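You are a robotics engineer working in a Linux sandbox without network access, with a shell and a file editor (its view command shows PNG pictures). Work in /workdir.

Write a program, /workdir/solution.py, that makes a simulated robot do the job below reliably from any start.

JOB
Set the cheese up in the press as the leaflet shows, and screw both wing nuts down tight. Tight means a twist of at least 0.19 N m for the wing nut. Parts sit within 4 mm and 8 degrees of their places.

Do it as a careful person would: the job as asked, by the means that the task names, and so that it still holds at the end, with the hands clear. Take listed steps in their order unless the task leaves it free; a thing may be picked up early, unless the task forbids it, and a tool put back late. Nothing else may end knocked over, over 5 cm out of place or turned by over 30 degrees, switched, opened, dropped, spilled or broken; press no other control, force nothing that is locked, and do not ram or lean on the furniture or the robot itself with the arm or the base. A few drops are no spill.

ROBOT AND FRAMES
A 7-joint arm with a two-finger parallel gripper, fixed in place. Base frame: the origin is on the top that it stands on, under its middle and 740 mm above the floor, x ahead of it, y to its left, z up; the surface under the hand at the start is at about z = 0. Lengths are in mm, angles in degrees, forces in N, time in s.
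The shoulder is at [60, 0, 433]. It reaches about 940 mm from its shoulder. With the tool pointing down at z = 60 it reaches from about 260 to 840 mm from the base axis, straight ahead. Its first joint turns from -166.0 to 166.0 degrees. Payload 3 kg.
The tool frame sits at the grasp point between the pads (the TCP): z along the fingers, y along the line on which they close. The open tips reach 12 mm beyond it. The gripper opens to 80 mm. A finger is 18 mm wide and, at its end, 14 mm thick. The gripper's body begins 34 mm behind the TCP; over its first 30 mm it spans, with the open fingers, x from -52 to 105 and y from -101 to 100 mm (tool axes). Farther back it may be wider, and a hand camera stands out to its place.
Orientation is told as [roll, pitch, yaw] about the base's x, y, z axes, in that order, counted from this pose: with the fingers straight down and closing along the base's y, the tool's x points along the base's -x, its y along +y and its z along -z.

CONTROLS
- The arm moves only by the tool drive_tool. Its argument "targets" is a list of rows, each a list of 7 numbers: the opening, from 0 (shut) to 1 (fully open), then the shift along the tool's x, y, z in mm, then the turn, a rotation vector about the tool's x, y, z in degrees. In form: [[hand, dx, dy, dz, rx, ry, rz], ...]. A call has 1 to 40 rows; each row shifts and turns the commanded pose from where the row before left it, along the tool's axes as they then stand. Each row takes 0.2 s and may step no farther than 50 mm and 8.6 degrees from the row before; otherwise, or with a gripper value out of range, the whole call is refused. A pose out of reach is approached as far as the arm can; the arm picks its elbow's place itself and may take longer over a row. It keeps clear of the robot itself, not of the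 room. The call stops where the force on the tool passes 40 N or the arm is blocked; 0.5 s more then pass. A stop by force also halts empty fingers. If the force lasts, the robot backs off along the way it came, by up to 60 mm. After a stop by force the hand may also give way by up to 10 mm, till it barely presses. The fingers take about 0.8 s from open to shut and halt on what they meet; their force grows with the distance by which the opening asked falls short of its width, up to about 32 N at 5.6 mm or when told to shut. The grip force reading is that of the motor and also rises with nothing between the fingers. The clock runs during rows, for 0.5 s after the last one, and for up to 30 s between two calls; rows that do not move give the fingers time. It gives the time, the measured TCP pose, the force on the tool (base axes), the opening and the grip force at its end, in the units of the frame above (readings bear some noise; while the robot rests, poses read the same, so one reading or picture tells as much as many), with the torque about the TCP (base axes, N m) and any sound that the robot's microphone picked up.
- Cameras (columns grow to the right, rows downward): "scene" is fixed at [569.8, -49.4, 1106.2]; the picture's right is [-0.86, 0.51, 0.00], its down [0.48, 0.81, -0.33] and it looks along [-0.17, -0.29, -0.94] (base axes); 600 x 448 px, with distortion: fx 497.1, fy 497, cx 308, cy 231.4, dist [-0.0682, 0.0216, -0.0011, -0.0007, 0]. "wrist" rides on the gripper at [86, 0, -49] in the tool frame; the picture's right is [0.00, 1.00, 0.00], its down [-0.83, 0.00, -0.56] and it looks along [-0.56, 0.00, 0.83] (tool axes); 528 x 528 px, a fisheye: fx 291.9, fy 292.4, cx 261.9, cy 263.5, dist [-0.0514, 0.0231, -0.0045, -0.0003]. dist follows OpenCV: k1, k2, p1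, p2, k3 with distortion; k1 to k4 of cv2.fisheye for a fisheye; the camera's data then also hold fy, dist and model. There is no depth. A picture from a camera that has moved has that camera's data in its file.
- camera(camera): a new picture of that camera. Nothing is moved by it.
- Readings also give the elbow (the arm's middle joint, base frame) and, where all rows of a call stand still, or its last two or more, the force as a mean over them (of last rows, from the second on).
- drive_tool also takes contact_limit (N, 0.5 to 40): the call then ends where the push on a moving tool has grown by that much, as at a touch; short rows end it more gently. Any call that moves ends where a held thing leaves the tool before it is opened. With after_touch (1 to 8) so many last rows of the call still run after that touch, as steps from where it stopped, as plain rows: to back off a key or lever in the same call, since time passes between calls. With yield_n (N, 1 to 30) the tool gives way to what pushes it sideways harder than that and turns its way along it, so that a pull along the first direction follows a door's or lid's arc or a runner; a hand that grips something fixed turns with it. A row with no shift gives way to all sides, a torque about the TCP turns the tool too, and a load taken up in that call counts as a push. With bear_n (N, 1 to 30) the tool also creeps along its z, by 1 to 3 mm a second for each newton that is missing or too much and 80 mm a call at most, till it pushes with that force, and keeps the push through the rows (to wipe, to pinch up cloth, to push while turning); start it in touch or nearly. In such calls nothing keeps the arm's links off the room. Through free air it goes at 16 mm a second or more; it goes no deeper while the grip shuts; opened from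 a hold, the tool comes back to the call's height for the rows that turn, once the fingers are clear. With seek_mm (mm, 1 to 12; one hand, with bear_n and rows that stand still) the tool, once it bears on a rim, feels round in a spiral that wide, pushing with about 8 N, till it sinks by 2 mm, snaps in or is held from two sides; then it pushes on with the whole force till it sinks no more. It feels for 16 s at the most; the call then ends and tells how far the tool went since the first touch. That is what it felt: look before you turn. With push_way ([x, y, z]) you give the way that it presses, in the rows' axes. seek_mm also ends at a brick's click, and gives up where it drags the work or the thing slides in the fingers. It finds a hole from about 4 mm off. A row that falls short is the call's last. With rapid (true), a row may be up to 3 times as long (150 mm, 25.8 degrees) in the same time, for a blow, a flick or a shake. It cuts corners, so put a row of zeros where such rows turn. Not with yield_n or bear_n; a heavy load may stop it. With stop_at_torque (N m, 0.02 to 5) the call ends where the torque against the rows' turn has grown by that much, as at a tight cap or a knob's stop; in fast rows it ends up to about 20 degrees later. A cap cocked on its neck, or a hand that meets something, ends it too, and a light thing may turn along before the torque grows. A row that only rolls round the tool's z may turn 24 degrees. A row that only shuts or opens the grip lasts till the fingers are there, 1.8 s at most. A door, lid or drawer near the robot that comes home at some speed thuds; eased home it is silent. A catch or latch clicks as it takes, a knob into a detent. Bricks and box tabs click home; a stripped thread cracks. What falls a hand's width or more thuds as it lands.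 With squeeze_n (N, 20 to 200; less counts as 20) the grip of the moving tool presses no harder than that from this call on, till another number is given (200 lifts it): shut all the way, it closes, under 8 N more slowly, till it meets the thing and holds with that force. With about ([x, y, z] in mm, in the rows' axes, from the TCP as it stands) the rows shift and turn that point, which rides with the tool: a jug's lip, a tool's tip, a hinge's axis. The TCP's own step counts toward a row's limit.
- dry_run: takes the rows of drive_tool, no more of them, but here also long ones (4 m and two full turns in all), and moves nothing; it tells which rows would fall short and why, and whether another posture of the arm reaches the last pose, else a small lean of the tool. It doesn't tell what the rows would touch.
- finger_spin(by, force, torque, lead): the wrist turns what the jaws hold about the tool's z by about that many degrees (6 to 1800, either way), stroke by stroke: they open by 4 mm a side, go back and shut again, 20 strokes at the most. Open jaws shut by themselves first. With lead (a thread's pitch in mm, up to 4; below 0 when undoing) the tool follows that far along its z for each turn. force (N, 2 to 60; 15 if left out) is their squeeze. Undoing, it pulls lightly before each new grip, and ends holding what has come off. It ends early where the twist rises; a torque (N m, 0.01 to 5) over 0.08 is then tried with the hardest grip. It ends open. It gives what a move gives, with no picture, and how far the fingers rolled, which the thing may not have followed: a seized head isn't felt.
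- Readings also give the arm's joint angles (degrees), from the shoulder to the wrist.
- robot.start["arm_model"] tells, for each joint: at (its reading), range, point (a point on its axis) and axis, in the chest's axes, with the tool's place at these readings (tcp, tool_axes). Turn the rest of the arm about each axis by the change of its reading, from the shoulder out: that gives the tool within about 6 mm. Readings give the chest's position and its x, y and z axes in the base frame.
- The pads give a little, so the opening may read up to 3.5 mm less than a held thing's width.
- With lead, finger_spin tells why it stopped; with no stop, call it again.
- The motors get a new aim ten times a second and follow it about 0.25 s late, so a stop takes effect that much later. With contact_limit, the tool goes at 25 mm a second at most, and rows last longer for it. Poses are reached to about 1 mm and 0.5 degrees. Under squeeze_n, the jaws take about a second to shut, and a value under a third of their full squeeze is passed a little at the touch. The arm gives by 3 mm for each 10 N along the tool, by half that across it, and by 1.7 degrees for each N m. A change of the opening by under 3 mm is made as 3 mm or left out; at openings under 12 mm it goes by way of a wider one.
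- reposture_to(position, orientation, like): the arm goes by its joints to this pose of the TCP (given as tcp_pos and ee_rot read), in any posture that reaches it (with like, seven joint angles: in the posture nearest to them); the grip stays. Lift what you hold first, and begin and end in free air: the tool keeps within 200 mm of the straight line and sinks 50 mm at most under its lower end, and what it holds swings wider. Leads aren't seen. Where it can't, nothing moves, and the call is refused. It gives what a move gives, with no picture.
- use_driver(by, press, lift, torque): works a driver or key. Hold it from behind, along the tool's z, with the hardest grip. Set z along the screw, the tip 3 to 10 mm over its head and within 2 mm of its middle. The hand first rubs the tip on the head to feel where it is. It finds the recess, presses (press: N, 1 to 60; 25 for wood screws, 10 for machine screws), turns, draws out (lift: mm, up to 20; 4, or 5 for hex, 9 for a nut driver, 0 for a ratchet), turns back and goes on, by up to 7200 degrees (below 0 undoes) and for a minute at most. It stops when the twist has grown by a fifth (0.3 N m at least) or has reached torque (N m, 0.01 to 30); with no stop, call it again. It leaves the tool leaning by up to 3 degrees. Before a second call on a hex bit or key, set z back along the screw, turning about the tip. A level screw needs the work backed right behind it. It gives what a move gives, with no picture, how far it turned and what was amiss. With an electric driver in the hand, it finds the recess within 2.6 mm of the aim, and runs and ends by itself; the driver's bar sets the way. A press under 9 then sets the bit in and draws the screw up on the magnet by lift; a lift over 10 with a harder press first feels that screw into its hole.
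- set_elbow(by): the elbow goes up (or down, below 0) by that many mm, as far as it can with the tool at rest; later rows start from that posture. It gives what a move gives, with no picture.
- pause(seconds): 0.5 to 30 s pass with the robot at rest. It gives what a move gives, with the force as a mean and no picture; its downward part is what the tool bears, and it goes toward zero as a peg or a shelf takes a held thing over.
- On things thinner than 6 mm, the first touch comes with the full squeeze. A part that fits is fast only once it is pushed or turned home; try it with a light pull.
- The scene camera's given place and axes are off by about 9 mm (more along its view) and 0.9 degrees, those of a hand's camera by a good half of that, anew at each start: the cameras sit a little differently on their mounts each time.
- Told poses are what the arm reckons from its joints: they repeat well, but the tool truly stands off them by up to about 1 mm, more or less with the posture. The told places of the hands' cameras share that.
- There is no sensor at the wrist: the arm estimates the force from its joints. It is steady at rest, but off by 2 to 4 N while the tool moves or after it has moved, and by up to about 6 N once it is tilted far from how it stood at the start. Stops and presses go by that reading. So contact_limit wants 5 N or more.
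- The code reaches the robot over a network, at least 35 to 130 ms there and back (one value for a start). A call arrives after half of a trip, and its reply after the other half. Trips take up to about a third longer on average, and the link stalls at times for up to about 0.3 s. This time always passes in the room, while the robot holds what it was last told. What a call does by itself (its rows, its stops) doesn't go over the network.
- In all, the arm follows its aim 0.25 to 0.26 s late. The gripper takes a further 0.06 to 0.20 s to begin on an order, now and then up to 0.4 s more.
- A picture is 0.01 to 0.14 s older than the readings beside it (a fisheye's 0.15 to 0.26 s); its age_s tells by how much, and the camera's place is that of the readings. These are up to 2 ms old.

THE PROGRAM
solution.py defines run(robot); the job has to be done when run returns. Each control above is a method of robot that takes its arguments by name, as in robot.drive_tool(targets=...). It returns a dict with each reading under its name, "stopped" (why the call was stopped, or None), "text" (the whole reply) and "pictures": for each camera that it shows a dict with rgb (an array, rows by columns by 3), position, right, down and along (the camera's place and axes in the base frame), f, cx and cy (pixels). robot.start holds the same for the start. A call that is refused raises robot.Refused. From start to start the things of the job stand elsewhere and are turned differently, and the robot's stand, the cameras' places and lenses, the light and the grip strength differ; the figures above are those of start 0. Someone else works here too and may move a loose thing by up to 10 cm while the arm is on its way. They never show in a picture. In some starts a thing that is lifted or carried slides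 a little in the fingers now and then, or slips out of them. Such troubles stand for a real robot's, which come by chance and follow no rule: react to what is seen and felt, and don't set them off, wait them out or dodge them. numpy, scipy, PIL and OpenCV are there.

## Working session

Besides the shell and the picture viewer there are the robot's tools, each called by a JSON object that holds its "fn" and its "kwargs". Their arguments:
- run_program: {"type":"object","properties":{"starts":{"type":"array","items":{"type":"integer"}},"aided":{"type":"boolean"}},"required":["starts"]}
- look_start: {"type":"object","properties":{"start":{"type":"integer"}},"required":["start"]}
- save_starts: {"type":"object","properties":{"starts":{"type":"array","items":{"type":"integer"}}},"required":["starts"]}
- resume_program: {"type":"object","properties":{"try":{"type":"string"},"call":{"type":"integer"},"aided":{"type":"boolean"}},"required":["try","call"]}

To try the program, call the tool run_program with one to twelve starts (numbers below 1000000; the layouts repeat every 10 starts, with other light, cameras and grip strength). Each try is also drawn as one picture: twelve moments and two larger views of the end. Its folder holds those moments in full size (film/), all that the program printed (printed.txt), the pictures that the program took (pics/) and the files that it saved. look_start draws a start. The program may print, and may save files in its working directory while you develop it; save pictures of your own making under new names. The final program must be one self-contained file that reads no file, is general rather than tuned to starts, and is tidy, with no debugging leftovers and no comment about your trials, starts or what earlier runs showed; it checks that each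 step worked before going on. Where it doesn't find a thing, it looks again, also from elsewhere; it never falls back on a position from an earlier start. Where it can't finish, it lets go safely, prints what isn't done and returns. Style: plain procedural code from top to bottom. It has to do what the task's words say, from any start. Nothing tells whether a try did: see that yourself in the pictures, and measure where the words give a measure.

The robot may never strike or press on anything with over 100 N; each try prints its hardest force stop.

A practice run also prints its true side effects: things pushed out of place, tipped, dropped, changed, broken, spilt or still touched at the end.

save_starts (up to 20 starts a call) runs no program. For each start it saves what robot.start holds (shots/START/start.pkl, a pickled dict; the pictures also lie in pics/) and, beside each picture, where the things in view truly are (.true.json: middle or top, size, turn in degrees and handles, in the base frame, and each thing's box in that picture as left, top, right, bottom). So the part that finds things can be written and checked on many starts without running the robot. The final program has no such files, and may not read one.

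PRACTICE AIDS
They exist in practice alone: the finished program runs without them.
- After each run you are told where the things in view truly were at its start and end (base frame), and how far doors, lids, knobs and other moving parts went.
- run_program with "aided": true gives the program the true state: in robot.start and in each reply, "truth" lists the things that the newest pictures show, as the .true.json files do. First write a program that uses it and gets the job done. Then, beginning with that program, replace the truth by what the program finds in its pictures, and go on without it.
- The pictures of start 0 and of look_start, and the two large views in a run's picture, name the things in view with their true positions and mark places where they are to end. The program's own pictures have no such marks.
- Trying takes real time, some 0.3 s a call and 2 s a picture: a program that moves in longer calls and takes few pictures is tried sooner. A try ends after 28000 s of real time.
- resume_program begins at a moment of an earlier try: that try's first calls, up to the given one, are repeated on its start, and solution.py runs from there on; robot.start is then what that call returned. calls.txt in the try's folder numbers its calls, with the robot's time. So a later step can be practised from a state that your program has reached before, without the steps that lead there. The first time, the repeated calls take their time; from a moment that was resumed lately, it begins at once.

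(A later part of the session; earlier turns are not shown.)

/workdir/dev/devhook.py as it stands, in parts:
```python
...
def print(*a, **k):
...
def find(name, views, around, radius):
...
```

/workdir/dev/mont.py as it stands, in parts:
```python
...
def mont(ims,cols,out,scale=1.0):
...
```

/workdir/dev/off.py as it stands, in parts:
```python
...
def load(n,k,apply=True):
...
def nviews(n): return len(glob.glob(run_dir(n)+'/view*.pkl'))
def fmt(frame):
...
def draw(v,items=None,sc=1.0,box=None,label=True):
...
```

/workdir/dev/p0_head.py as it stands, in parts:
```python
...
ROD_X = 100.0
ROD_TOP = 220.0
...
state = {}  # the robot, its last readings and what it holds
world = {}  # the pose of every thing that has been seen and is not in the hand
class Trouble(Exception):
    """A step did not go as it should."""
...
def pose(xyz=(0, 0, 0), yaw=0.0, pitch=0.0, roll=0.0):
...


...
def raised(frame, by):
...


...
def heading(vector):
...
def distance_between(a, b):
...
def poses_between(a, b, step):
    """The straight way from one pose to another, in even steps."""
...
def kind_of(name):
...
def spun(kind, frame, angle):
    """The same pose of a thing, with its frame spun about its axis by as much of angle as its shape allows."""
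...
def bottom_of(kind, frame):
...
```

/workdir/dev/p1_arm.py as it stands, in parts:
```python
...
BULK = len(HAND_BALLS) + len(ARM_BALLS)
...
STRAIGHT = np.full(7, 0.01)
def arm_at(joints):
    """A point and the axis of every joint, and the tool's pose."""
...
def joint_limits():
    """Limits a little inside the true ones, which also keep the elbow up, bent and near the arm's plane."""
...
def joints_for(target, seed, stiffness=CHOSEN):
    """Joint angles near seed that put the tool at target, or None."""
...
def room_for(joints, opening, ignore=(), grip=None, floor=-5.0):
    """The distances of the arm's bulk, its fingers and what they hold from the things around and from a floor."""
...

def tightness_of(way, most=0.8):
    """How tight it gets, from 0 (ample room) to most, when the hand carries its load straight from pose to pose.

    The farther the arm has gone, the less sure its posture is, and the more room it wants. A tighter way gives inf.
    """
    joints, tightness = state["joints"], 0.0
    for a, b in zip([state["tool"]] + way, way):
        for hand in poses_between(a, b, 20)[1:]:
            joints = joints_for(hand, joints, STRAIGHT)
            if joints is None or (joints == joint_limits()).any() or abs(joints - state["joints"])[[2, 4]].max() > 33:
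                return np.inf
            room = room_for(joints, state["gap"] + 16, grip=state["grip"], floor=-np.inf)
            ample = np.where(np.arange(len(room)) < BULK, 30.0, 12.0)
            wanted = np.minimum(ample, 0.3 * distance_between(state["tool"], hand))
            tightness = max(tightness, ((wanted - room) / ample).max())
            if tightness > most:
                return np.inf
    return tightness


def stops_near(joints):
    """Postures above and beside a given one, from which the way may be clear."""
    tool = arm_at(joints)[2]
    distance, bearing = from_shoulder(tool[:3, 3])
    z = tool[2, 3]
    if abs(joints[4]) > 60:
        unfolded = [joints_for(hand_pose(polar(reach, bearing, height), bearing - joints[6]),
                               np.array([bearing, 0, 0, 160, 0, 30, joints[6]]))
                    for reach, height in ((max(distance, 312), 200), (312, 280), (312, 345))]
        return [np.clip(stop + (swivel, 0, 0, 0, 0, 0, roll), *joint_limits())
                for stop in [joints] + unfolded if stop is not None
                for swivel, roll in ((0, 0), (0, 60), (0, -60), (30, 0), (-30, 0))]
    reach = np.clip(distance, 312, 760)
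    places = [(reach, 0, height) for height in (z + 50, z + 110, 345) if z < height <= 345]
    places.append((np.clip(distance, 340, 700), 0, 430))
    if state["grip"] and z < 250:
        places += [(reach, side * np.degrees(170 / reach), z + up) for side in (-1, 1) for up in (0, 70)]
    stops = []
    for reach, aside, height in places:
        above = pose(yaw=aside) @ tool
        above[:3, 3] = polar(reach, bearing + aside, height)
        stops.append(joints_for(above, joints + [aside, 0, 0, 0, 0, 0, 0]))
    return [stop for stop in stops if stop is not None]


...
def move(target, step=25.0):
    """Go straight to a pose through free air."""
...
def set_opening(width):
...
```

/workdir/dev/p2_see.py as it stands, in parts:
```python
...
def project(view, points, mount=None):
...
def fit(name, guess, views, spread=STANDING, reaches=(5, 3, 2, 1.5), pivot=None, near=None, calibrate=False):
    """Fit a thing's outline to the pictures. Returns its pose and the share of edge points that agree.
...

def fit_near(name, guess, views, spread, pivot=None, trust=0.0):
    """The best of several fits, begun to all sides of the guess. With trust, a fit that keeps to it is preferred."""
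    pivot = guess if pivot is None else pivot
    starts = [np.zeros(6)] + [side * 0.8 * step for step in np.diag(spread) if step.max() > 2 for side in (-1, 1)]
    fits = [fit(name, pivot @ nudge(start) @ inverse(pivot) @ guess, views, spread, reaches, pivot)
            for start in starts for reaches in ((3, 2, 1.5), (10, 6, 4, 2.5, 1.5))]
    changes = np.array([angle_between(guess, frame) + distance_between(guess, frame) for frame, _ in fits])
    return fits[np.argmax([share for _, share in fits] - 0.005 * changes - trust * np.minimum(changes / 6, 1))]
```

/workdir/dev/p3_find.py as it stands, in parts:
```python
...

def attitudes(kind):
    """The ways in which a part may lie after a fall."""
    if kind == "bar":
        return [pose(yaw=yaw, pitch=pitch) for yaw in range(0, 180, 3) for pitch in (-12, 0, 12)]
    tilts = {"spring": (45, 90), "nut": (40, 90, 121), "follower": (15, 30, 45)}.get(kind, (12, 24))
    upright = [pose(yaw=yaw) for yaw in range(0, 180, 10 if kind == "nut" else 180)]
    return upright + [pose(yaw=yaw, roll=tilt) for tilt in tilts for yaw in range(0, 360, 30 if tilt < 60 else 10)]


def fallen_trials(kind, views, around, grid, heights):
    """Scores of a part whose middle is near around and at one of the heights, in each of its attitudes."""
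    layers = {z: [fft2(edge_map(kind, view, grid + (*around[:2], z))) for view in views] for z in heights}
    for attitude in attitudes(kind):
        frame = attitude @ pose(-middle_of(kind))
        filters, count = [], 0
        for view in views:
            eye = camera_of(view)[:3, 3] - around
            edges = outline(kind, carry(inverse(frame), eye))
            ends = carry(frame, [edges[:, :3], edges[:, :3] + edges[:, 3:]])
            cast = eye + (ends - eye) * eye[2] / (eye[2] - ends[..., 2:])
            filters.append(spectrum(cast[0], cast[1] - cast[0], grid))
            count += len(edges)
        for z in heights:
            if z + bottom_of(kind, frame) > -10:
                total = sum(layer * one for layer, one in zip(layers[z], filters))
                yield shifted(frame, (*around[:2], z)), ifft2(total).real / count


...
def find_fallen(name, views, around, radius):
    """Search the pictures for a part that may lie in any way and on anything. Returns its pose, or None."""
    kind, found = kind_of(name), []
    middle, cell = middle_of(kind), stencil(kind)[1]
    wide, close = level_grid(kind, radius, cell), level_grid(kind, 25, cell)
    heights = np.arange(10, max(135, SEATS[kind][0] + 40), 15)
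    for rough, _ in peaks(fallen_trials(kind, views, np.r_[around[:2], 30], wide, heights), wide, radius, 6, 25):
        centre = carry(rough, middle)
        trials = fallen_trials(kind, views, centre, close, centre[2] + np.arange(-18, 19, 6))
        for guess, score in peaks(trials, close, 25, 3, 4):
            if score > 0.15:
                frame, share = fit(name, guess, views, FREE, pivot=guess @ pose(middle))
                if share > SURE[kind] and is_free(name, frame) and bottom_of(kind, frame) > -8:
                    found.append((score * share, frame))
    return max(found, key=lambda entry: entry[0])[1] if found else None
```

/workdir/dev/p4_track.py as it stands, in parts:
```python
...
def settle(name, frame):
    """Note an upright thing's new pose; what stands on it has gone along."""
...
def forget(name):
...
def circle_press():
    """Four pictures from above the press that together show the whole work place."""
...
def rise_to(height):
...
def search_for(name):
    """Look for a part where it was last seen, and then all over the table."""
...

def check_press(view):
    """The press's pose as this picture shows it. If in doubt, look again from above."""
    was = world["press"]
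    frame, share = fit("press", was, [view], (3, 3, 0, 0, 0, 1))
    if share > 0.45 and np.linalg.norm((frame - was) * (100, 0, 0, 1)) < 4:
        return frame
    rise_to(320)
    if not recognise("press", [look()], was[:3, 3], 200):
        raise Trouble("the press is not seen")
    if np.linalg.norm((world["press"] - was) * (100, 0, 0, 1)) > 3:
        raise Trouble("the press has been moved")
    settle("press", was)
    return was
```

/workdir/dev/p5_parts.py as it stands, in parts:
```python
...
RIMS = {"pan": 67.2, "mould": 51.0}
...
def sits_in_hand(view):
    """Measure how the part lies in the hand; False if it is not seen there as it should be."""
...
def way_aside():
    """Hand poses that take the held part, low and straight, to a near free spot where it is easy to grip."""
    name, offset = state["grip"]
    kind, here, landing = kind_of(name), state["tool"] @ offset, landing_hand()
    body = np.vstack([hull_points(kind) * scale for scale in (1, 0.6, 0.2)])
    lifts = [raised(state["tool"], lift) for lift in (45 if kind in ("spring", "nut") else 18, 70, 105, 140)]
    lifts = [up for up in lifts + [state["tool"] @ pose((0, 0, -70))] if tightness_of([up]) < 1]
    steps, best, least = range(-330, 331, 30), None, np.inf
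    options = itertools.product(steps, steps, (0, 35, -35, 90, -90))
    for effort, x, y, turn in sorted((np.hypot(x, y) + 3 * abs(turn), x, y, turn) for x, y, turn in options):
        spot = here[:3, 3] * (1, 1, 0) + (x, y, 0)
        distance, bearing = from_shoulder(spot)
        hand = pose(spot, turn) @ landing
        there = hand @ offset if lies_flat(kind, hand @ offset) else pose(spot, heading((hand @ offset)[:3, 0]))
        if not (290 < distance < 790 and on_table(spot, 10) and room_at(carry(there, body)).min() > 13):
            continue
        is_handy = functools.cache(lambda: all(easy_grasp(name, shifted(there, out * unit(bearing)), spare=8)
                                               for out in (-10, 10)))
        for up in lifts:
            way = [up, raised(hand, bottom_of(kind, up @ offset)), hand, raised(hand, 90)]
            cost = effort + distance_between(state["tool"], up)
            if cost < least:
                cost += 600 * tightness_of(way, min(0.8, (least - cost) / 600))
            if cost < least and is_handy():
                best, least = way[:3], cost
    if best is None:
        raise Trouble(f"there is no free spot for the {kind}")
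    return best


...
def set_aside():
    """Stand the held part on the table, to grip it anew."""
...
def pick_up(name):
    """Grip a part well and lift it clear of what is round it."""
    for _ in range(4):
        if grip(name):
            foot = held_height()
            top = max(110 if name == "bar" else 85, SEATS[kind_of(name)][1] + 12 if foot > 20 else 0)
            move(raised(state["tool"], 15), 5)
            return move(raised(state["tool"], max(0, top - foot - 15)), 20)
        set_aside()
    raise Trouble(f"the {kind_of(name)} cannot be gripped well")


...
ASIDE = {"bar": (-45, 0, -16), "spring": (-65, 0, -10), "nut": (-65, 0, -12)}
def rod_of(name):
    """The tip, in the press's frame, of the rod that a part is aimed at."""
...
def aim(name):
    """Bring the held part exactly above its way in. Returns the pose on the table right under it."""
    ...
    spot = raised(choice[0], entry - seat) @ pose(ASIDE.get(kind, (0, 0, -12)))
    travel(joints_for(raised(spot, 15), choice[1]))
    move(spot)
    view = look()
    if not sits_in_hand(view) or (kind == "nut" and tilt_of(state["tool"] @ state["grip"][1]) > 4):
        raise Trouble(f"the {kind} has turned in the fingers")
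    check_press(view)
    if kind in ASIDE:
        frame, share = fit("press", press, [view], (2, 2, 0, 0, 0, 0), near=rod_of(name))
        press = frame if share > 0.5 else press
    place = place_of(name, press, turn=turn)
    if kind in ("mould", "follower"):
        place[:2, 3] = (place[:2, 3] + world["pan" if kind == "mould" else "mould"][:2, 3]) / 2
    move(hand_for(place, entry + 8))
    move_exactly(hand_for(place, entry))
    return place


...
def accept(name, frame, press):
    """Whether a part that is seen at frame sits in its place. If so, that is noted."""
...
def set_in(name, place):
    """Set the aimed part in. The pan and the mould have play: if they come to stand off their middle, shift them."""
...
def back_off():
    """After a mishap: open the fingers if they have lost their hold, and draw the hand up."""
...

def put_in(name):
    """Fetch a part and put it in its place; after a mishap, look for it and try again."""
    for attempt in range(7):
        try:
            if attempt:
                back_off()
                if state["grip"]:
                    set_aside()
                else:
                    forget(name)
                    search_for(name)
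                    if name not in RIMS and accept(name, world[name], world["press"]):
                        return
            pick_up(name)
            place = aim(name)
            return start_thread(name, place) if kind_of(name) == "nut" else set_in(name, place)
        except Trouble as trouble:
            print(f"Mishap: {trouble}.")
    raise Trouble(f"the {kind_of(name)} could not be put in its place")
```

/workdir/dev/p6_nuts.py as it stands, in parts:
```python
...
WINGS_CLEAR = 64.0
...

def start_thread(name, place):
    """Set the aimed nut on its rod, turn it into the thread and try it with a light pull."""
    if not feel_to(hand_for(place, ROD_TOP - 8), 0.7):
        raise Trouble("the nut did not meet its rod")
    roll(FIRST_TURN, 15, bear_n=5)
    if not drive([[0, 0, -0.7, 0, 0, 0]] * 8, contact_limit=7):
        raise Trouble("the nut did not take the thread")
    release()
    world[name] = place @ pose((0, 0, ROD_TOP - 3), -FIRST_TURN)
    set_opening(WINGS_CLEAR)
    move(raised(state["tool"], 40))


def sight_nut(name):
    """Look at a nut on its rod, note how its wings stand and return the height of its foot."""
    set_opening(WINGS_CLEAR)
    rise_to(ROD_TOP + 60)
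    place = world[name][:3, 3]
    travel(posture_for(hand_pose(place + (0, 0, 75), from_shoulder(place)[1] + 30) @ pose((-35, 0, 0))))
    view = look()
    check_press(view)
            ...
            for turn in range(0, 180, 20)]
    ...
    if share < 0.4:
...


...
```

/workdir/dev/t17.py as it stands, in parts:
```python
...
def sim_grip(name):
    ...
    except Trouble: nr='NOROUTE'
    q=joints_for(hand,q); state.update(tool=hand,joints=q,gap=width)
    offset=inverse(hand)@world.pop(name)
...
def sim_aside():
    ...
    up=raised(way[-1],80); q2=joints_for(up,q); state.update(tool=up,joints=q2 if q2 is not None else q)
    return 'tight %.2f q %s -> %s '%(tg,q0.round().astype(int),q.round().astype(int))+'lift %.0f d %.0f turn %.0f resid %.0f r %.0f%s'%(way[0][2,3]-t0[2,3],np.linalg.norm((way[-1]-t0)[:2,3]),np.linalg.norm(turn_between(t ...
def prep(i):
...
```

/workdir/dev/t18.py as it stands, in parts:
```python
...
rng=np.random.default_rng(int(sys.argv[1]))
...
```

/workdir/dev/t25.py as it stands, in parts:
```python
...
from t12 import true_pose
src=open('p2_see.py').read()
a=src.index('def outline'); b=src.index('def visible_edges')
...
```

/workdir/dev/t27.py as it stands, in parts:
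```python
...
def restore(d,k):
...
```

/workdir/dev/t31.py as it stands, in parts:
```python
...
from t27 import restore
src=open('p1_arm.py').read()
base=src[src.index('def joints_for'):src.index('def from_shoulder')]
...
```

```bash
cd /workdir/dev; python3 - <<'E'
s=open('p2_see.py').read()
s=s.replace("def fit_near(name, guess, views, spread, pivot=None, trust=0.0):","def fit_near(name, guess, views, spread, pivot=None, near=None, trust=0.0):")
s=s.replace("views, spread, reaches, pivot)\n","views, spread, reaches, pivot, near)\n")
open('p2_see.py','w').write(s)

s=open('p4_track.py').read()
old=s[s.index('def check_press'):]
new='''def press_shift(frame):
    """How far its rods stand from their noted places, with the press at this pose."""
    return np.linalg.norm((frame - world["press"]) * (ROD_X, 0, 0, 1))


def check_press(view):
    """The press's pose as this picture shows it; it has to be where it was noted."""
    frame, share = fit("press", world["press"], [view], (3, 3, 0, 0, 0, 1))
    if share < 0.27 or (share > 0.6 and press_shift(frame) > 5):
        raise Trouble("the press is not seen where it stood")
    return frame if press_shift(frame) < 5 else world["press"]


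def locate_press():
    """Look at the press from all round, and note its pose if it has been moved."""
    was = world["press"]
    frame = find("press", circle_press(), was[:3, 3], 160)
    if frame is None:
        raise Trouble("the press is not seen")
    if press_shift(spun("press", frame, heading(was[:3, 0]) - heading(frame[:3, 0]))) > 1.5:
        settle("press", frame)


'''
s=s.replace(old,new)
open('p4_track.py','w').write(s)

s=open('p5_parts.py').read()
s=s.replace('''        frame, share = fit("press", press, [view], (2, 2, 0, 0, 0, 0), near=rod_of(name))
''','''        frame, share = fit_near("press", press, [view], (3, 3, 0, 0, 0, 0), near=rod_of(name), trust=0.1)
''')
old=s[s.index('def put_in'):]
new='''def put_in(name):
    """Fetch a part and put it in its place; after a mishap, look for it and try again."""
    for attempt in range(12):
        try:
            if attempt:
                back_off()
                if state["grip"]:
                    set_aside()
                else:
                    forget(name)
                locate_press()
                if name not in world:
                    search_for(name)
                    if name not in RIMS and accept(name, world[name], world["press"]):
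                        return
            pick_up(name)
            place = aim(name)
            return start_thread(name, place) if kind_of(name) == "nut" else set_in(name, place)
        except Trouble as trouble:
            print(f"Mishap: {trouble}.")
    raise Trouble(f"the {kind_of(name)} could not be put in its place")


'''
s=s.replace(old,new)
open('p5_parts.py','w').write(s)

s=open('p6_nuts.py').read()
s=s.replace('''    for _ in range(4):
        try:
            sight_nut(name)
''','''    for attempt in range(4):
        try:
            if attempt:
                leave_nut()
                locate_press()
            sight_nut(name)
''')
s=s.replace('''def sight_nut(name):
    """Look at a nut on its rod, note how its wings stand and return the height of its foot."""
    set_opening(WINGS_CLEAR)
    rise_to(ROD_TOP + 60)
''','''def sight_nut(name):
    """Look at a nut on its rod, note how its wings stand and return the height of its foot."""
    leave_nut()
''')
s=s.replace('''def start_thread(name, place):''','''def leave_nut():
    set_opening(WINGS_CLEAR)
    rise_to(ROD_TOP + 60)


def start_thread(name, place):''')
s=s.replace('''    set_opening(WINGS_CLEAR)
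    move(raised(state["tool"], 40))
''','''    leave_nut()
''')
open('p6_nuts.py','w').write(s)
E
cat > t34.py <<'E'
from off import *
from t27 import restore
D=[]
for d in sorted(glob.glob('/workdir/runs/02[34]_*')):
    for k in range(nviews(d)):
        v=load(d,k,False)
        if v['tag']!='aim' or kind_of(v['grip'][0]) not in ASIDE: continue
        v=restore(d,k); name=state['grip'][0]; press=world['press']
        sits_in_hand(v)
        f0,s0=fit('press',press,[v],(2,2,0,0,0,0),near=rod_of(name))
        f1,s1=fit_near("press", press, [v], (3, 3, 0, 0, 0, 0), near=rod_of(name), trust=0.1)
        D.append((s0,s1,distance_between(f0,f1)))
        if D[-1][2]>0.5 or s1<0.6: print(d[-11:],k,name,'%.2f %.2f'%(s0,s1),(f0-press)[:2,3],(f1-press)[:2,3],flush=True)
D=np.array(D); print(len(D),D.mean(0))
E
time python3 t34.py
```

```text
023_start54 31 spring 1 0.73 0.77 [0.63 1.05] [0.24 0.48]
023_start54 36 spring 2 0.54 0.50 [-0.02  0.61] [0.01 0.59]
023_start54 44 nut 2 0.44 0.69 [0.17 0.15] [-0.79 -0.26]
023_start59 33 spring 2 0.58 0.62 [1.05 2.02] [0.58 1.34]
024_start61 40 nut 2 0.56 0.70 [0.42 0.09] [ 1.32 -0.  ]
024_start63 24 bar 0.35 0.96 [2.31 0.45] [3.64 0.8 ]
024_start63 28 bar 0.00 0.96 [0. 0.] [3.07 1.48]
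024_start63 32 bar 0.69 0.73 [2.7  0.45] [2.38 1.03]
024_start63 35 bar 0.00 0.88 [0. 0.] [2.56 1.26]
024_start63 38 bar 0.00 0.38 [0. 0.] [ 2.22 -2.34]
024_start63 42 bar 0.00 0.40 [0. 0.] [-2.05  4.42]
024_start63 46 bar 0.00 0.44 [0. 0.] [-2.98  5.57]
024_start66 29 spring 1 0.64 0.96 [-0.61  0.55] [ 0.72 -2.1 ]
024_start66 32 spring 1 0.00 0.88 [0. 0.] [ 5.28 -1.14]
024_start66 40 spring 2 0.32 0.92 [ 1.4  -0.28] [-0.82  3.2 ]
024_start66 55 nut 2 0.32 0.75 [-1.25  0.14] [0.18 2.26]
024_start68 29 spring 1 0.00 0.00 [0. 0.] [0. 0.]
024_start69 49 spring 1 0.00 0.00 [0. 0.] [0. 0.]
024_start69 83 nut 2 0.52 0.64 [ 1.13 -1.64] [ 0.68 -1.91]
024_start70 38 nut 1 0.54 0.50 [ 0.03 -0.45] [ 0.05 -0.46]
91 [0.68 0.77 0.49]
real	1m46.561s
user	1m45.319s
sys	0m0.727s
```

```bash
cd /workdir/dev; time python3 t29.py; python3 - <<'E'
from off import *
d='/workdir/runs/024_start64'
ims=[]
for k in (39,40,41):
    v=load(d,k); u=project(v,np.array([185,-212,18.])).astype(int); box=(max(0,u[0]-90),max(0,u[1]-90),max(0,u[0]-90)+180,max(0,u[1]-90)+180)
    ims.append(draw(v,{},2.5,box))
mont(ims,3,'/workdir/v/a.png')
E
grep -n "nut" /workdir/runs/024_start64/log.txt | grep "find_fallen\|PRINT" | cut -c1-200
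```

```text
p=[ 330.6  -158.58   25.  ] rpy=[ 0.  0. 10.] 0.196
p=[ 188.6  -205.58   10.  ] rpy=[ 121.    0. -150.] 0.114
p=[ 182.6  -230.58   10.  ] rpy=[ 40.   0. -60.] 0.104
p=[ 215.6  -237.58   10.  ] rpy=[121.   0. 130.] 0.095
p=[ 314.6  -138.58   10.  ] rpy=[  0.   0. 160.] 0.088
p=[ 305.6  -164.58   55.  ] rpy=[ 0.  0. 10.] 0.088
p=[ 273.6  -195.58   85.  ] rpy=[ 0.  0. 10.] 0.076
p=[ 298.6  -205.58   85.  ] rpy=[ 0.  0. 70.] 0.069
p=[ 268.6  -168.58  130.  ] rpy=[ 0.  0. 30.] 0.069
p=[ 240.6  -236.58   10.  ] rpy=[ 121.    0. -140.] 0.067
p=[ 156.6  -199.58   10.  ] rpy=[121.   0. 130.] 0.066
p=[ 341.6  -237.58   10.  ] rpy=[  0.   0. 150.] 0.066
p=[ 312.6  -240.58   25.  ] rpy=[ 121.    0. -140.] 0.061
p=[ 218.6  -263.58  175.  ] rpy=[  0.   0. 170.] 0.06
p=[ 323.6  -194.58   55.  ] rpy=[40. -0. 60.] 0.06
p=[ 269.6  -246.58   10.  ] rpy=[40.  0.  0.] 0.06
p=[ 189.6  -256.58   85.  ] rpy=[  90.    0. -170.] 0.059
p=[ 223.6  -171.58  160.  ] rpy=[  0.   0. 160.] 0.057
p=[ 353.6  -169.58   25.  ] rpy=[121.   0. 100.] 0.057
p=[ 245.6  -195.58  130.  ] rpy=[90.  0. 80.] 0.056
p=[ 285.6  -149.58   55.  ] rpy=[  0.   0. 160.] 0.055
p=[ 251.6  -144.58   10.  ] rpy=[ 0.  0. 40.] 0.055
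p=[ 259.6  -219.58  100.  ] rpy=[90.  0.  0.] 0.055
p=[ 284.6  -277.58   85.  ] rpy=[40.  0.  0.] 0.052
p=[ 334.6  -297.58   10.  ] rpy=[ 0.  0. 20.] 0.051
10.54374885559082
-20 p=[ 194.45 -211.22    8.32] rpy=[ -0.61 -40.14   2.86] 0.9069069069069069 True
-10 p=[ 194.45 -211.25    8.31] rpy=[ -0.73 -39.93   2.91] 0.8988095238095238 True
0 p=[ 183.89 -211.61    1.56] rpy=[  0.4  -12.32   1.82] 0.4557291666666667 True
10 p=[ 179.27 -213.11    0.74] rpy=[-4.03 23.83  0.36] 0.40264026402640263 False
20 p=[ 178.47 -213.24    2.6 ] rpy=[-6.62 33.94 -1.8 ] 0.3832752613240418 True
[[0.36000001430511475, -0.11999999731779099], [0.25999999046325684, -0.8399999737739563], [0.17000000178813934, -0.6000000238418579], [0.8500000238418579, -0.8799999952316284], [0.4000000059604645, -0.7799999713897705], [0.17000000178813934, -0.23999999463558197]]
[[0.41999998688697815, -0.18000000715255737], [0.4000000059604645, -0.800000011920929], [0.20000000298023224, -0.6800000071525574], [0.6299999952316284, -0.5899999737739563], [0.18000000715255737, -0.25], [0.17000000178813934, -0.25999999046325684]]
[[0.30000001192092896, -0.6000000238418579], [0.6299999952316284, -0.9300000071525574], [0.6299999952316284, -0.5099999904632568], [0.4399999976158142, -0.38999998569488525], [0.1599999964237213, -0.20999999344348907], [0.1899999976158142, -0.25]]
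[ 45.59 -35.05  18.84] 0.71998070284954
[40.59 29.8  17.39] 1.0071098121515831
[-41.05  29.65  15.79] 1.6495741087475153
233: 409.3 PRINT Mishap: the nut slipped out of the fingers.
245: 431.6   find_fallen nut 1 180 NONE 1.0 1.0 1.0 1.0 1.0 1.0 1.0 
253: 464.0   find_fallen nut 1 180 NONE 1.0 1.0 1.0 1.0 1.0 0.99 
260: 496.4   find_fallen nut 1 180 NONE 
267: 527.4   find_fallen nut 1 180 NONE 
275: 557.4   find_fallen nut 1 180 NONE 0.95 0.96 0.95 0.95 
283: 593.8   find_fallen nut 1 180 NONE 
290: 626.3   find_fallen nut 1 180 NONE 
297: 658.0   find_fallen nut 1 180 NONE 0.38 0.37 0.35 
304: 693.1   find_fallen nut 1 180 NONE 
311: 725.6   find_fallen nut 1 180 NONE 
312: 725.6 PRINT Mishap: the nut was not found.
323: 765.7   find_fallen nut 1 180 NONE 0.97 0.97 0.97 0.97 0.97 0.97 0.97 
331: 801.0   find_fallen nut 1 180 NONE 0.99 0.99 0.99 0.51 0.99 0.99 0.99 
339: 836.4   find_fallen nut 1 180 NONE 
346: 870.5   find_fallen nut 1 180 NONE 0.25 0.26 
354: 906.0   find_fallen nut 1 180 NONE 0.91 0.91 0.91 0.9 
362: 944.5   find_fallen nut 1 180 NONE 
369: 976.4   find_fallen nut 1 180 NONE 
376:1008.4   find_fallen nut 1 180 NONE 0.39 0.43 0.37 
383:1042.8   find_fallen nut 1 180 NONE 
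390:1077.6   find_fallen nut 1 180 NONE 
391:1077.6 PRINT Mishap: the nut was not found.
402:1115.5   find_fallen nut 1 180 NONE 0.99 0.99 0.99 0.99 0.99 0.99 0.99 
410:1150.3   find_fallen nut 1 180 NONE 0.96 0.96 0.96 0.96 0.96 
418:1184.6   find_fallen nut 1 180 NONE 
425:1217.3   find_fallen nut 1 180 NONE 
433:1249.0   find_fallen nut 1 180 NONE 0.96 0.96 0.96 0.96 0.96 0.96 
441:1286.6   find_fallen nut 1 180 NONE 
448:1320.9   find_fallen nut 1 180 NONE 
455:1355.8   find_fallen nut 1 180 NONE 0.36 0.38 
462:1392.6   find_fallen nut 1 180 NONE 
469:1427.8   find_fallen nut 1 180 NONE 
470:1427.8 PRINT Mishap: the nut was not found.
481:1466.5   find_fallen nut 1 180 NONE 1.0 1.0 1.0 1.0 1.0 1.0 1.0 
489:1500.8   find_fallen nut 1 180 NONE 0.99 0.99 0.99 0.99 0.99 0.99 0.99 0.99 0.99 
496:1536.7   find_fallen nut 1 180 NONE 
503:1570.5   find_fallen nut 1 180 NONE 
real	0m11.550s
user	0m11.176s
sys	0m0.597s
```

View /workdir/v/a.png

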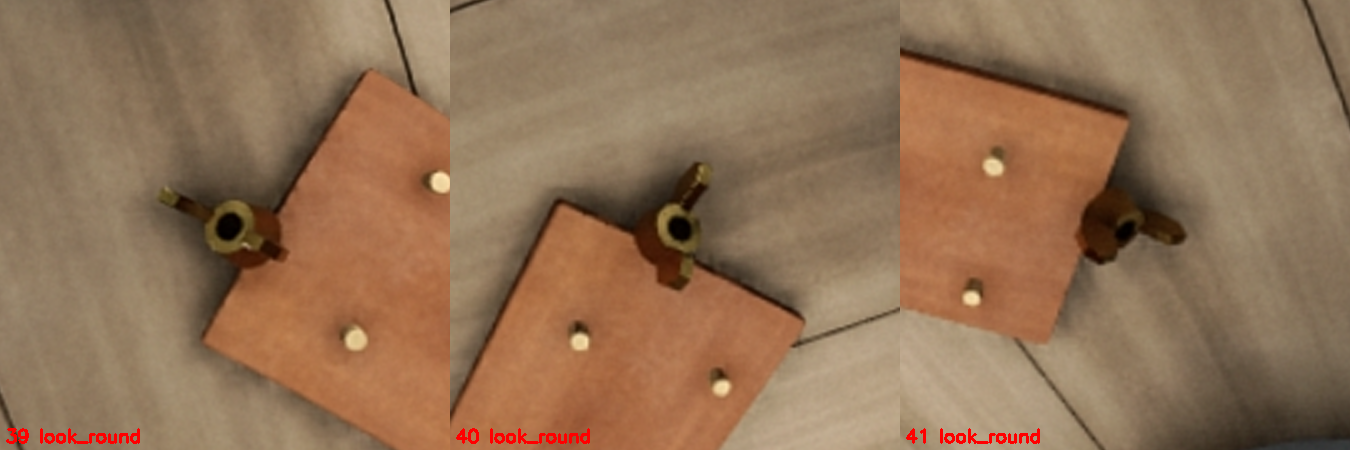

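```bash
cd /workdir/dev; python3 - <<'E'
s=open('p3_find.py').read()
old=s[s.index('def attitudes'):s.index('def fallen_trials')]
new='''def attitudes(kind):
    """The ways in which a part may lie after a fall."""
    if kind == "bar":
        return [pose(yaw=yaw, pitch=pitch) for yaw in range(0, 180, 3) for pitch in (-12, 0, 12)]
    if kind == "nut":
        tilts = ((0, 0), (0, 30), (0, 55), (0, 90), (0, 121), (25, 0), (45, 0), (30, 35), (30, -35))
        return [pose(yaw=yaw, pitch=pitch, roll=roll) for pitch, roll in tilts
                for yaw in range(0, 360 if pitch or roll else 180, 12)]
    tilts = {"spring": (25, 50, 90), "follower": (15, 30, 45)}.get(kind, (12, 24))
    return [pose()] + [pose(yaw=yaw, roll=tilt) for tilt in tilts for yaw in range(0, 360, 30 if tilt < 60 else 10)]


'''
s=s.replace(old,new)
s=s.replace("wide, radius, 6, 25):","wide, radius, 7, 25):").replace("            if score > 0.15:\n","            if score > 0.08:\n")
open('p3_find.py','w').write(s)
E
cat > t35.py <<'E'
from off import *
from t27 import restore
import re
for d in sorted(glob.glob('/workdir/runs/'+sys.argv[1])):
    ks=[]; n=0
    for l in open(d+'/log.txt'):
        m=re.match(r'\s*([\d.]+) look (\d+) look_round',l)
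        if m: ks.append(int(m[2]))
        m=re.match(r'\s*([\d.]+)\s+find_fallen (\w+(?: \d)?) 180 (NONE|p=.*?rpy=\[.*?\])',l)
        if m:
            n+=1
            if n>int(sys.argv[2]): break
            V=[restore(d,k) for k in ks[-3:]]; name=m[2]
            nk=ks[-1]+1
            if nk<nviews(d) and 'board' in load(d,nk,False)['world']: world['board']=load(d,nk,False)['world']['board']
            place=V[0]['tool'][:3,3]
            last=state['lost'].get(name)
            if last is not None and np.linalg.norm((last-place)[:2])<150: place=last
            t=time.time(); f=find_fallen(name,V,place,180)
            print(d[-11:],m[1],name,'was',re.sub(' +',' ',m[3]),'now',None if f is None else fmt(f),'%.0fs'%(time.time()-t),flush=True)
E
(timeout 570 python3 t35.py '024_start6[1-4]' 5 > /tmp/a1.txt 2>&1 &  timeout 570 python3 t35.py '024_start6[5-9]' 6 > /tmp/a2.txt 2>&1; wait); cat /tmp/a1.txt /tmp/a2.txt
```

```text
024_start62 96.8 pan was p=[842.2 -85.1 -1.8] rpy=[-1.2 0.8 -0. ] now p=[842.23 -85.14  -1.81] rpy=[-1.15  0.8  -0.01] 5s
024_start62 175.5 mould was p=[652.3 168.1 -0.3] rpy=[-0.1 0.7 -0. ] now p=[652.33 168.05  -0.32] rpy=[-0.1   0.66 -0.  ] 5s
024_start62 352.4 bar was p=[ 285.3 -280.5 0.8] rpy=[-0.8 -0.1 86.9] now p=[ 285.26 -280.5     0.8 ] rpy=[-0.8  -0.06 86.88] 9s
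024_start64 296.2 spring 1 was p=[ 243.9 -225.9 10.8] rpy=[ 0.4 -0.3 -0. ] now p=[ 243.87 -225.94   10.76] rpy=[ 0.39 -0.28 -0.  ] 11s
024_start64 431.6 nut 1 was NONE now p=[ 194.45 -211.25    8.33] rpy=[   0.69   40.13 -177.14] 31s
024_start64 464.0 nut 1 was NONE now p=[ 194.46 -211.48    8.32] rpy=[   1.13   40.02 -177.33] 30s
024_start64 496.4 nut 1 was NONE now None 31s
024_start64 527.4 nut 1 was NONE now None 31s
024_start65 134.8 mould was p=[671.4 44.1 -0.2] rpy=[-0.4 -0.1 0. ] now p=[671.42  44.05  -0.17] rpy=[-0.38 -0.1   0.  ] 6s
024_start65 172.8 mould was p=[669.9 110.5 0.3] rpy=[ 0.3 -0.1 -0. ] now p=[669.9  110.53   0.28] rpy=[ 0.29 -0.1  -0.  ] 5s
024_start65 210.2 mould was p=[664. 102.2 -0. ] rpy=[-0.2 -0.1 0. ] now p=[664.03 102.15  -0.02] rpy=[-0.24 -0.08  0.  ] 6s
024_start65 242.7 mould was p=[678. 25.4 -0.3] rpy=[-0.2 -0.1 0. ] now p=[678.    25.35  -0.26] rpy=[-0.25 -0.1   0.  ] 5s
024_start65 388.4 bar was p=[498. -3.9 6.5] rpy=[ 0.2 -2.7 173.7] now p=[498.03  -3.85   6.47] rpy=[  0.23  -2.73 173.74] 10s
024_start65 630.5 nut 1 was p=[439.7 32.6 0.5] rpy=[ 0.4 -0. 16.7] now p=[439.73  32.59   0.53] rpy=[ 0.4  -0.03 16.72] 31s
024_start66 653.6 nut 2 was p=[373.2 -78.5 -0.2] rpy=[-0.2 -0.1 4.9] now p=[373.23 -78.54  -0.2 ] rpy=[-0.21 -0.08  4.86] 31s
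024_start68 522.8 nut 1 was p=[294.7 28.8 1.2] rpy=[ 0.4 -0.7 15. ] now p=[294.74  28.8    1.25] rpy=[ 0.36 -0.77 14.99] 31s
024_start69 279.1 bar was p=[ 264. -223.2 1.5] rpy=[ -1.1 -0.1 167.2] now p=[ 264.02 -223.21    1.46] rpy=[ -1.13  -0.1  167.18] 9s
024_start69 328.4 bar was p=[ 288.2 -276. 1.3] rpy=[ 0. 0.2 87.9] now p=[ 288.18 -275.98    1.32] rpy=[ 0.04  0.18 87.95] 9s
024_start69 402.9 spring 1 was p=[262.4 9.6 12. ] rpy=[0.1 0.9 0. ] now p=[262.39   9.58  12.01] rpy=[0.06 0.9  0.  ] 11s
024_start69 480.0 spring 1 was p=[ 313.3 -203. 13.1] rpy=[91. 0. 65.7] now p=[ 313.31 -202.96   13.13] rpy=[91.03  0.04 65.75] 10s
024_start69 583.3 spring 1 was NONE now None 8s
024_start69 605.7 spring 1 was NONE now None 8s
```

```bash
cd /workdir/dev; grep -l "sim_grip" t*.py; cat t18.py; grep "find_fallen" ../runs/024_start69/log.txt | cut -c1-150
```

```text
t17.py
t18.py
from t17 import *
rng=np.random.default_rng(int(sys.argv[1]))
for trial in range(int(sys.argv[2])):
    i=10+trial%10; prep(i)
    name,tilt=[('spring 1',90),('nut 1',90),('nut 1',121),('spring 2',90),('mould',18),('bar',11),('follower',30),('pan',15)][rng.integers(8)]
    kind=kind_of(name); home=world[name][:3,3]
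    for _,n,_ in STEPS[:8]:
        if n==name: break
        world[n]=place_of(n,world['press'],SEATS[kind_of(n)][0])
    del world[name]
    goal=place_of(name,world['press'])[:3,3]
    while True:
        p=home+(goal-home)*rng.uniform(0,1)+rng.normal(0,50,3)*(1,1,0); p[2]=0
        f=pose(p,rng.uniform(0,360))@(pose(pitch=tilt) if kind=='bar' else pose(roll=tilt)); f=raised(f,ground_at(p)-bottom_of(kind,f))
        if room_at(carry(raised(f,1),hull_points(kind))).min()>0.5 and on_table(p,40): break
    world[name]=f
    q=posture_for(hand_pose(polar(450,from_shoulder(p)[1],300),from_shoulder(p)[1])); state.update(joints=q,tool=arm_at(q)[2])
    t=time.time(); out=[]
    for _ in range(4):
        g=sim_grip(name); out.append(g and (g[0],int(g[1]),g[2]))
        if not g or g[0]==0: break
        try: out.append(sim_aside())
        except Trouble as e: out.append(e); break
    print(i,name,tilt,'r %.0f'%from_shoulder(p)[0],'in press',carry(inverse(world['press']),f[:3,3]).round(),*out,'%.1fs'%(time.time()-t))
 279.1   find_fallen bar 180 p=[ 264.  -223.2    1.5] rpy=[ -1.1  -0.1 167.2] 0.91 0.91 0.91 0.58 0.57 0.55 0.56 0.55 0.57 0.55 0.54 0.42 0.56 0.49 0.
 328.4   find_fallen bar 180 p=[ 288.2 -276.     1.3] rpy=[ 0.   0.2 87.9] 0.76 0.77 0.77 0.51 0.46 0.47 0.76 0.43 0.43 0.4 0.43 0.4 0.36 0.37 0.36 0.
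 402.9   find_fallen spring 1 180 p=[262.4   9.6  12. ] rpy=[0.1 0.9 0. ] 0.83 0.83 0.83 0.88 0.87 0.87 0.38 0.64 0.37 0.36 0.41 0.88 0.87 0.87 
 480.0   find_fallen spring 1 180 p=[ 313.3 -203.    13.1] rpy=[91.   0.  65.7] 0.62 0.63 0.62 
 583.3   find_fallen spring 1 180 NONE 
 605.7   find_fallen spring 1 180 NONE 
 628.3   find_fallen spring 1 180 NONE 
 651.1   find_fallen spring 1 180 p=[843.8 166.6  18. ] rpy=[100.6   0.2 108. ] 0.61 0.61 0.62 0.61 0.62 0.56 0.62 0.61 0.62 0.61 0.61 0.38 0.61 0.61 
 846.7   find_fallen nut 1 180 p=[426.4  69.8   1.9] rpy=[ 0.9  0.1 12.1] 0.77 0.45 0.47 0.81 0.81 0.81 0.34 0.82 0.82 0.81 0.81 0.82 0.82 0.82 
```

```bash
cd /workdir/dev; sed -i "s/^    return 'tight %.2f q %s -> %s '%(tg,q0.round().astype(int),q.round().astype(int))+/    return 'tight %.2f '%tg+/" t17.py
python3 - <<'E'
s=open('t18.py').read()
s=s.replace("('pan',15)][rng.integers(8)]","('pan',15),('nut 1',40),('nut 2',41)][rng.integers(10)]").replace("if kind=='bar' else","if kind=='bar' or tilt==40 else")
open('t18.py','w').write(s)
E
(timeout 570 python3 t18.py 1 30 > /tmp/a1.txt 2>&1 &  timeout 570 python3 t18.py 2 30 > /tmp/a2.txt 2>&1; wait); cat /tmp/a1.txt /tmp/a2.txt | sed 's/in press//; s/  */ /g' | cut -c1-230
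```

```text
10 mould 18 r 648 [-138. -207. 18.] ('easy', 0, 1) tight 0.00 lift 18 d 25 turn 18 resid 0 r 648 (0, 0, 1) 2.1s
11 bar 11 r 359 [164. 29. 24.] ('easy', 0, 2) tight 0.18 lift 18 d 33 turn 11 resid 0 r 347 (0, 0, 1) 1.7s
12 mould 18 r 567 [ -43. -172. 18.] ('easy', 0, 1) tight 0.00 lift 18 d 24 turn 18 resid 0 r 567 (0, 0, 1) 2.3s
13 follower 30 r 768 [-233. -184. 23.] ('awk9', 0, 1) tight 0.00 lift 18 d 55 turn 30 resid 0 r 742 (0, 0, 1) 1.9s
14 bar 11 r 313 [217. 31. 24.] ('easy', 0, 2) tight 0.07 lift 18 d 34 turn 11 resid 0 r 302 (0, 0, 1) 1.4s
15 nut 1 40 r 409 [114. -26. 43.] None 0.5s
16 spring 1 90 r 294 [194. -79. 12.] ('awk27', 1, 2) there is no free spot for the spring 52.9s
17 nut 1 40 r 348 [ 144. -193. 21.] ('awk0', 0, 1) tight 0.00 lift 70 d 153 turn 53 resid 0 r 500 (0, 0, 2) 5.6s
18 pan 15 r 588 [-81. 54. 49.] ('easy', 0, 1) tight 0.29 lift 18 d 173 turn 15 resid 0 r 522 (0, 0, 1) 2.7s
19 pan 15 r 592 [-100. 49. 49.] ('awk18', 0, 2) there is no free spot for the pan 5.9s
10 nut 2 41 r 643 [-114. 41. 39.] ('awk25', 0, 1) there is no free spot for the nut 22.7s
11 nut 1 121 r 311 [187. -90. 16.] ('awk0', 0, 1) tight 0.00 lift 45 d 90 turn 0 resid 121 r 379 ('easy', 0, 2) tight 0.00 lift 45 d 287 turn 78 resid 43 r 679 (0, 0, 1) 16.8s
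12 spring 1 90 r 332 [161. -11. 12.] ('awk25', 1, 2) tight 0.00 lift 63 d 203 turn 65 resid 35 r 298 ('easy', 0, 3) tight 0.00 lift 105 d 52 turn 116 resid 7 r 360 (0, 0, 1) 38.7s
13 nut 2 41 r 379 [119. 6. 39.] ('awk45', 1, 3) tight 0.02 lift 49 d 124 turn 46 resid 23 r 323 (0, 0, 1) 4.2s
14 mould 18 r 643 [-116. -78. 50.] ('easy', 0, 1) tight 0.00 lift 18 d 63 turn 18 resid 0 r 642 (0, 0, 1) 2.3s
15 spring 2 90 r 471 [ 28. -121. 12.] ('easy', 0, 1) tight 0.00 lift 70 d 21 turn 116 resid 7 r 470 (0, 0, 2) 17.6s
16 nut 1 121 r 395 [119. 2. 48.] ('awk45', 0, 3) tight 0.34 lift 49 d 217 turn 56 resid 122 r 489 ('easy', 0, 1) tight 0.00 lift 45 d 105 turn 89 resid 37 r 415 (0, 0, 2) 20.9s
17 nut 1 121 r 308 [172. -59. 16.] ('awk0', 0, 2) tight 0.57 lift 45 d 201 turn 0 resid 121 r 298 ('easy', 0, 2) tight 0.00 lift 45 d 113 turn 84 resid 43 r 426 (0, 0, 2) 29.8s
18 follower 30 r 841 [-307. -150. 23.] ('awk29', 0, 1) tight 0.00 lift 18 d 110 turn 46 resid 0 r 761 (0, 0, 1) 5.5s
19 bar 11 r 163 [379. 53. 24.] None 0.0s
10 spring 1 90 r 383 [133. -41. 12.] ('awk45', 1, 2) tight 0.00 lift 49 d 287 turn 84 resid 12 r 354 (0, 0, 1) 28.5s
11 nut 1 121 r 324 [ 175. -135. 26.] ('awk0', 0, 1) tight 0.00 lift 45 d 67 turn 0 resid 121 r 301 ('easy', 0, 3) there is no free spot for the nut 31.1s
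12 pan 15 r 488 [ 6. -31. 49.] ('easy', 0, 1) tight 0.00 lift 18 d 200 turn 15 resid 0 r 421 (0, 0, 1) 2.9s
13 spring 1 90 r 398 [113. -55. 44.] ('awk25', 0, 1) tight 0.32 lift 63 d 100 turn 115 resid 9 r 416 (0, 0, 2) 29.9s
14 mould 18 r 659 [-105. -221. 18.] ('easy', 0, 1) tight 0.00 lift 18 d 25 turn 18 resid 0 r 659 (0, 0, 1) 2.2s
15 bar 11 r 246 [345. 24. 24.] ('easy', 0, 1) tight 0.00 lift 18 d 65 turn 11 resid 0 r 309 (0, 0, 1) 1.4s
16 nut 1 121 r 319 [ 156. -232. 26.] ('easy', 0, 1) tight 0.00 lift 105 d 92 turn 116 resid 37 r 414 (0, 0, 2) 13.2s
17 spring 2 90 r 286 [193. -87. 12.] ('awk0', 1, 2) tight 0.69 lift 105 d 153 turn 59 resid 31 r 322 (0, 0, 2) 17.6s
18 mould 18 r 613 [ -66. -152. 18.] ('easy', 0, 1) tight 0.00 lift 18 d 9 turn 18 resid 0 r 623 (0, 0, 1) 2.2s
19 nut 1 40 r 359 [125. -14. 43.] ('easy', 0, 2) tight 0.00 lift 54 d 279 turn 40 resid 0 r 604 (0, 0, 1) 4.5s
10 nut 1 40 r 340 [ 171. -191. 21.] ('easy', 0, 2) tight 0.00 lift 45 d 153 turn 53 resid 0 r 483 (0, 0, 1) 6.6s
11 nut 1 121 r 316 [ 184. -144. 26.] ('awk0', 0, 1) tight 0.00 lift 45 d 99 turn 35 resid 121 r 407 ('easy', 0, 3) tight 0.00 lift 140 d 17 turn 78 resid 43 r 392 (0, 0, 1) 7.2s
12 nut 2 41 r 573 [-81. 34. 39.] None 0.4s
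13 nut 2 41 r 460 [34. 75. 39.] ('easy', 0, 1) tight 0.00 lift 53 d 158 turn 41 resid 0 r 328 (0, 0, 1) 5.0s
14 bar 11 r 334 [199. 50. 24.] ('awk11', 0, 1) tight 0.00 lift 18 d 32 turn 11 resid 0 r 324 (0, 0, 1) 1.5s
15 follower 30 r 650 [-151. -124. 23.] ('easy', 0, 1) tight 0.00 lift 18 d 18 turn 30 resid 0 r 650 (0, 0, 1) 1.6s
16 nut 1 90 r 349 [ 124. -217. 21.] ('easy', 0, 1) tight 0.00 lift 105 d 62 turn 113 resid 12 r 415 (0, 0, 1) 19.0s
17 nut 1 90 r 376 [ 109. -167. 20.] ('easy', 0, 1) tight 0.12 lift 105 d 83 turn 89 resid 7 r 450 (0, 0, 2) 6.9s
18 nut 1 40 r 279 [243. -28. 11.] ('awk0', 0, 2) tight 0.00 lift 45 d 155 turn 30 resid 10 r 411 (0, 0, 1) 2.0s
19 follower 30 r 821 [-337. 18. 23.] ('awk27', 0, 1) tight 0.00 lift 70 d 130 turn 30 resid 0 r 759 (0, 0, 1) 4.2s
10 spring 1 90 r 341 [173. -56. 12.] ('awk25', 1, 2) there is no free spot for the spring 49.4s
11 nut 1 121 r 287 [210. -98. 16.] ('awk0', 0, 2) tight 0.00 lift 45 d 30 turn 0 resid 121 r 309 ('easy', 0, 4) there is no free spot for the nut 29.6s
12 nut 1 121 r 314 [ 214. -129. 26.] ('easy', 0, 1) tight 0.00 lift 105 d 64 turn 113 resid 43 r 380 (0, 0, 1) 11.8s
13 spring 1 90 r 399 [95. 46. 44.] ('awk25', 0, 1) tight 0.07 lift 105 d 173 turn 115 resid 9 r 363 (0, 0, 1) 52.4s
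14 follower 30 r 762 [-235. -84. 23.] ('awk18', 0, 1) tight 0.00 lift 18 d 24 turn 30 resid 0 r 762 (0, 0, 1) 1.8s
Traceback (most recent call last):
 File "/workdir/dev/t18.py", line 20, in <module>
 g=sim_grip(name); out.append(g and (g[0],int(g[1]),g[2]))
 File "/workdir/dev/t17.py", line 14, in sim_grip
 return tier,int(abs(q[4])>90),nr
 ~^^^
TypeError: 'NoneType' object is not subscriptable
```

```bash
cd /workdir/dev; python3 - <<'E'
s=open('p1_arm.py').read()
old=s[s.index('def tightness_of'):s.index('def stops_near')]
new='''def tightness_of(way, most=0.8):
    """How tight it gets, from 0 (ample room) to most, when the hand carries its load straight from pose to pose.

    The farther the arm has gone, the less sure its posture is, and the more room it wants. Joints at their
    limits and a twisted arm count as tight, too. A way that is tighter than most gives inf.
    """
    joints, tightness = state["joints"], 0.0
    for a, b in zip([state["tool"]] + way, way):
        for hand in poses_between(a, b, 20)[1:]:
            joints = joints_for(hand, joints, STRAIGHT)
            if joints is None:
                return np.inf
            room = room_for(joints, state["gap"] + 16, grip=state["grip"], floor=-np.inf)
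            ample = np.where(np.arange(len(room)) < BULK, 30.0, 12.0)
            wanted = np.minimum(ample, 0.3 * distance_between(state["tool"], hand))
            tightness = max(tightness, ((wanted - room) / ample).max(), 0.6 * (joints == joint_limits()).any(),
                            min(0.6, abs(joints - state["joints"])[[2, 4]].max() / 50 - 0.55))
            if tightness > most:
                return np.inf
    return tightness


'''
s=s.replace(old,new)
open('p1_arm.py','w').write(s)
s=open('t17.py').read()
s=s.replace("q=joints_for(hand,q); state.update","q0=q\n    for h in poses_between(arm_at(q)[2],hand,30): q=joints_for(h,q0,STRAIGHT); q0=q0 if q is None else q\n    q=q0; state.update")
open('t17.py','w').write(s)
s=open('t18.py').read()
s=s.replace("    world[name]=f\n","    world[name]=f\n    if len(sys.argv)>3 and trial not in eval(sys.argv[3]): continue\n").replace("print(i,name","print(trial,i,name")
open('t18.py','w').write(s)
E
(timeout 570 python3 t18.py 1 30 "(6,9,10)" > /tmp/a1.txt 2>&1 &  timeout 570 python3 t18.py 2 30 "(1,20,21,25)" > /tmp/a2.txt 2>&1; wait); cat /tmp/a1.txt /tmp/a2.txt | sed 's/in press//; s/  */ /g' | cut -c1-230
```

```text
6 16 spring 1 90 r 294 [194. -79. 12.] ('awk27', 1, 2) tight 0.60 lift 62 d 17 turn 115 resid 9 r 324 (0, 0, 2) 52.6s
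9 19 pan 15 r 592 [-100. 49. 49.] ('awk18', 0, 2) there is no free spot for the pan 5.6s
10 10 nut 2 41 r 643 [-114. 41. 39.] ('awk25', 0, 1) there is no free spot for the nut 22.4s
1 11 nut 1 121 r 316 [ 184. -144. 26.] ('awk0', 0, 1) tight 0.00 lift 45 d 99 turn 35 resid 121 r 407 ('easy', 0, 3) tight 0.14 lift 140 d 14 turn 78 resid 43 r 407 (0, 0, 2) 9.2s
20 10 bar 11 r 433 [123. 75. 56.] ('easy', 0, 2) tight 0.00 lift 18 d 58 turn 11 resid 0 r 417 (0, 0, 1) 1.6s
21 11 nut 1 121 r 264 [ 248. -189. 26.] ('awk0', 1, 1) tight 0.26 lift 105 d 283 turn 35 resid 121 r 324 ('easy', 0, 2) tight 0.04 lift 45 d 16 turn 116 resid 37 r 324 (0, 0, 2) 46.0s
25 15 nut 1 121 r 398 [108. -84. 48.] ('awk0', 0, 1) tight 0.00 lift 45 d 60 turn 0 resid 121 r 392 ('easy', 0, 2) tight 0.33 lift 45 d 121 turn 78 resid 43 r 514 (0, 0, 2) 15.8s
```

```bash
cd /workdir/dev; python3 - <<'E'
s=open('p5_parts.py').read()
s=s.replace('''    lifts = [raised(state["tool"], lift) for lift in (45 if kind in ("spring", "nut") else 18, 70, 105, 140)]
''','''    lowest = max(18, 55 - bottom_of(kind, here) if kind in ("spring", "nut") else 0)
    lifts = [raised(state["tool"], lowest + more) for more in (0, 30, 60, 100)]
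''')
open('p5_parts.py','w').write(s)
E
(timeout 570 python3 t18.py 1 30 "(9,10,21)" > /tmp/a1.txt 2>&1 &  timeout 570 python3 t18.py 2 30 "(10,11,15)" > /tmp/a2.txt 2>&1; wait); cat /tmp/a1.txt /tmp/a2.txt | sed 's/in press//; s/  */ /g' | cut -c1-230
```

```text
9 19 pan 15 r 592 [-100. 49. 49.] ('awk18', 0, 2) there is no free spot for the pan 5.4s
10 10 nut 2 41 r 643 [-114. 41. 39.] ('awk25', 0, 1) tight 0.79 lift 83 d 303 turn 44 resid 17 r 398 (0, 0, 1) 30.4s
21 11 nut 1 121 r 324 [ 175. -135. 26.] ('awk0', 0, 1) tight 0.00 lift 45 d 67 turn 0 resid 121 r 301 ('easy', 0, 3) tight 0.60 lift 55 d 148 turn 78 resid 43 r 291 (0, 0, 3) 13.8s
10 10 spring 1 90 r 341 [173. -56. 12.] ('awk25', 1, 2) tight 0.60 lift 55 d 163 turn 81 resid 9 r 383 (0, 0, 2) 29.3s
11 11 nut 1 121 r 287 [210. -98. 16.] ('awk0', 0, 2) tight 0.00 lift 55 d 30 turn 0 resid 121 r 309 ('easy', 0, 4) tight 0.60 lift 49 d 121 turn 78 resid 43 r 302 (0, 0, 3) 18.9s
15 15 bar 11 r 259 [273. -40. 24.] ('easy', 1, 2) tight 0.00 lift 18 d 62 turn 11 resid 0 r 292 (0, 0, 1) 1.6s
```

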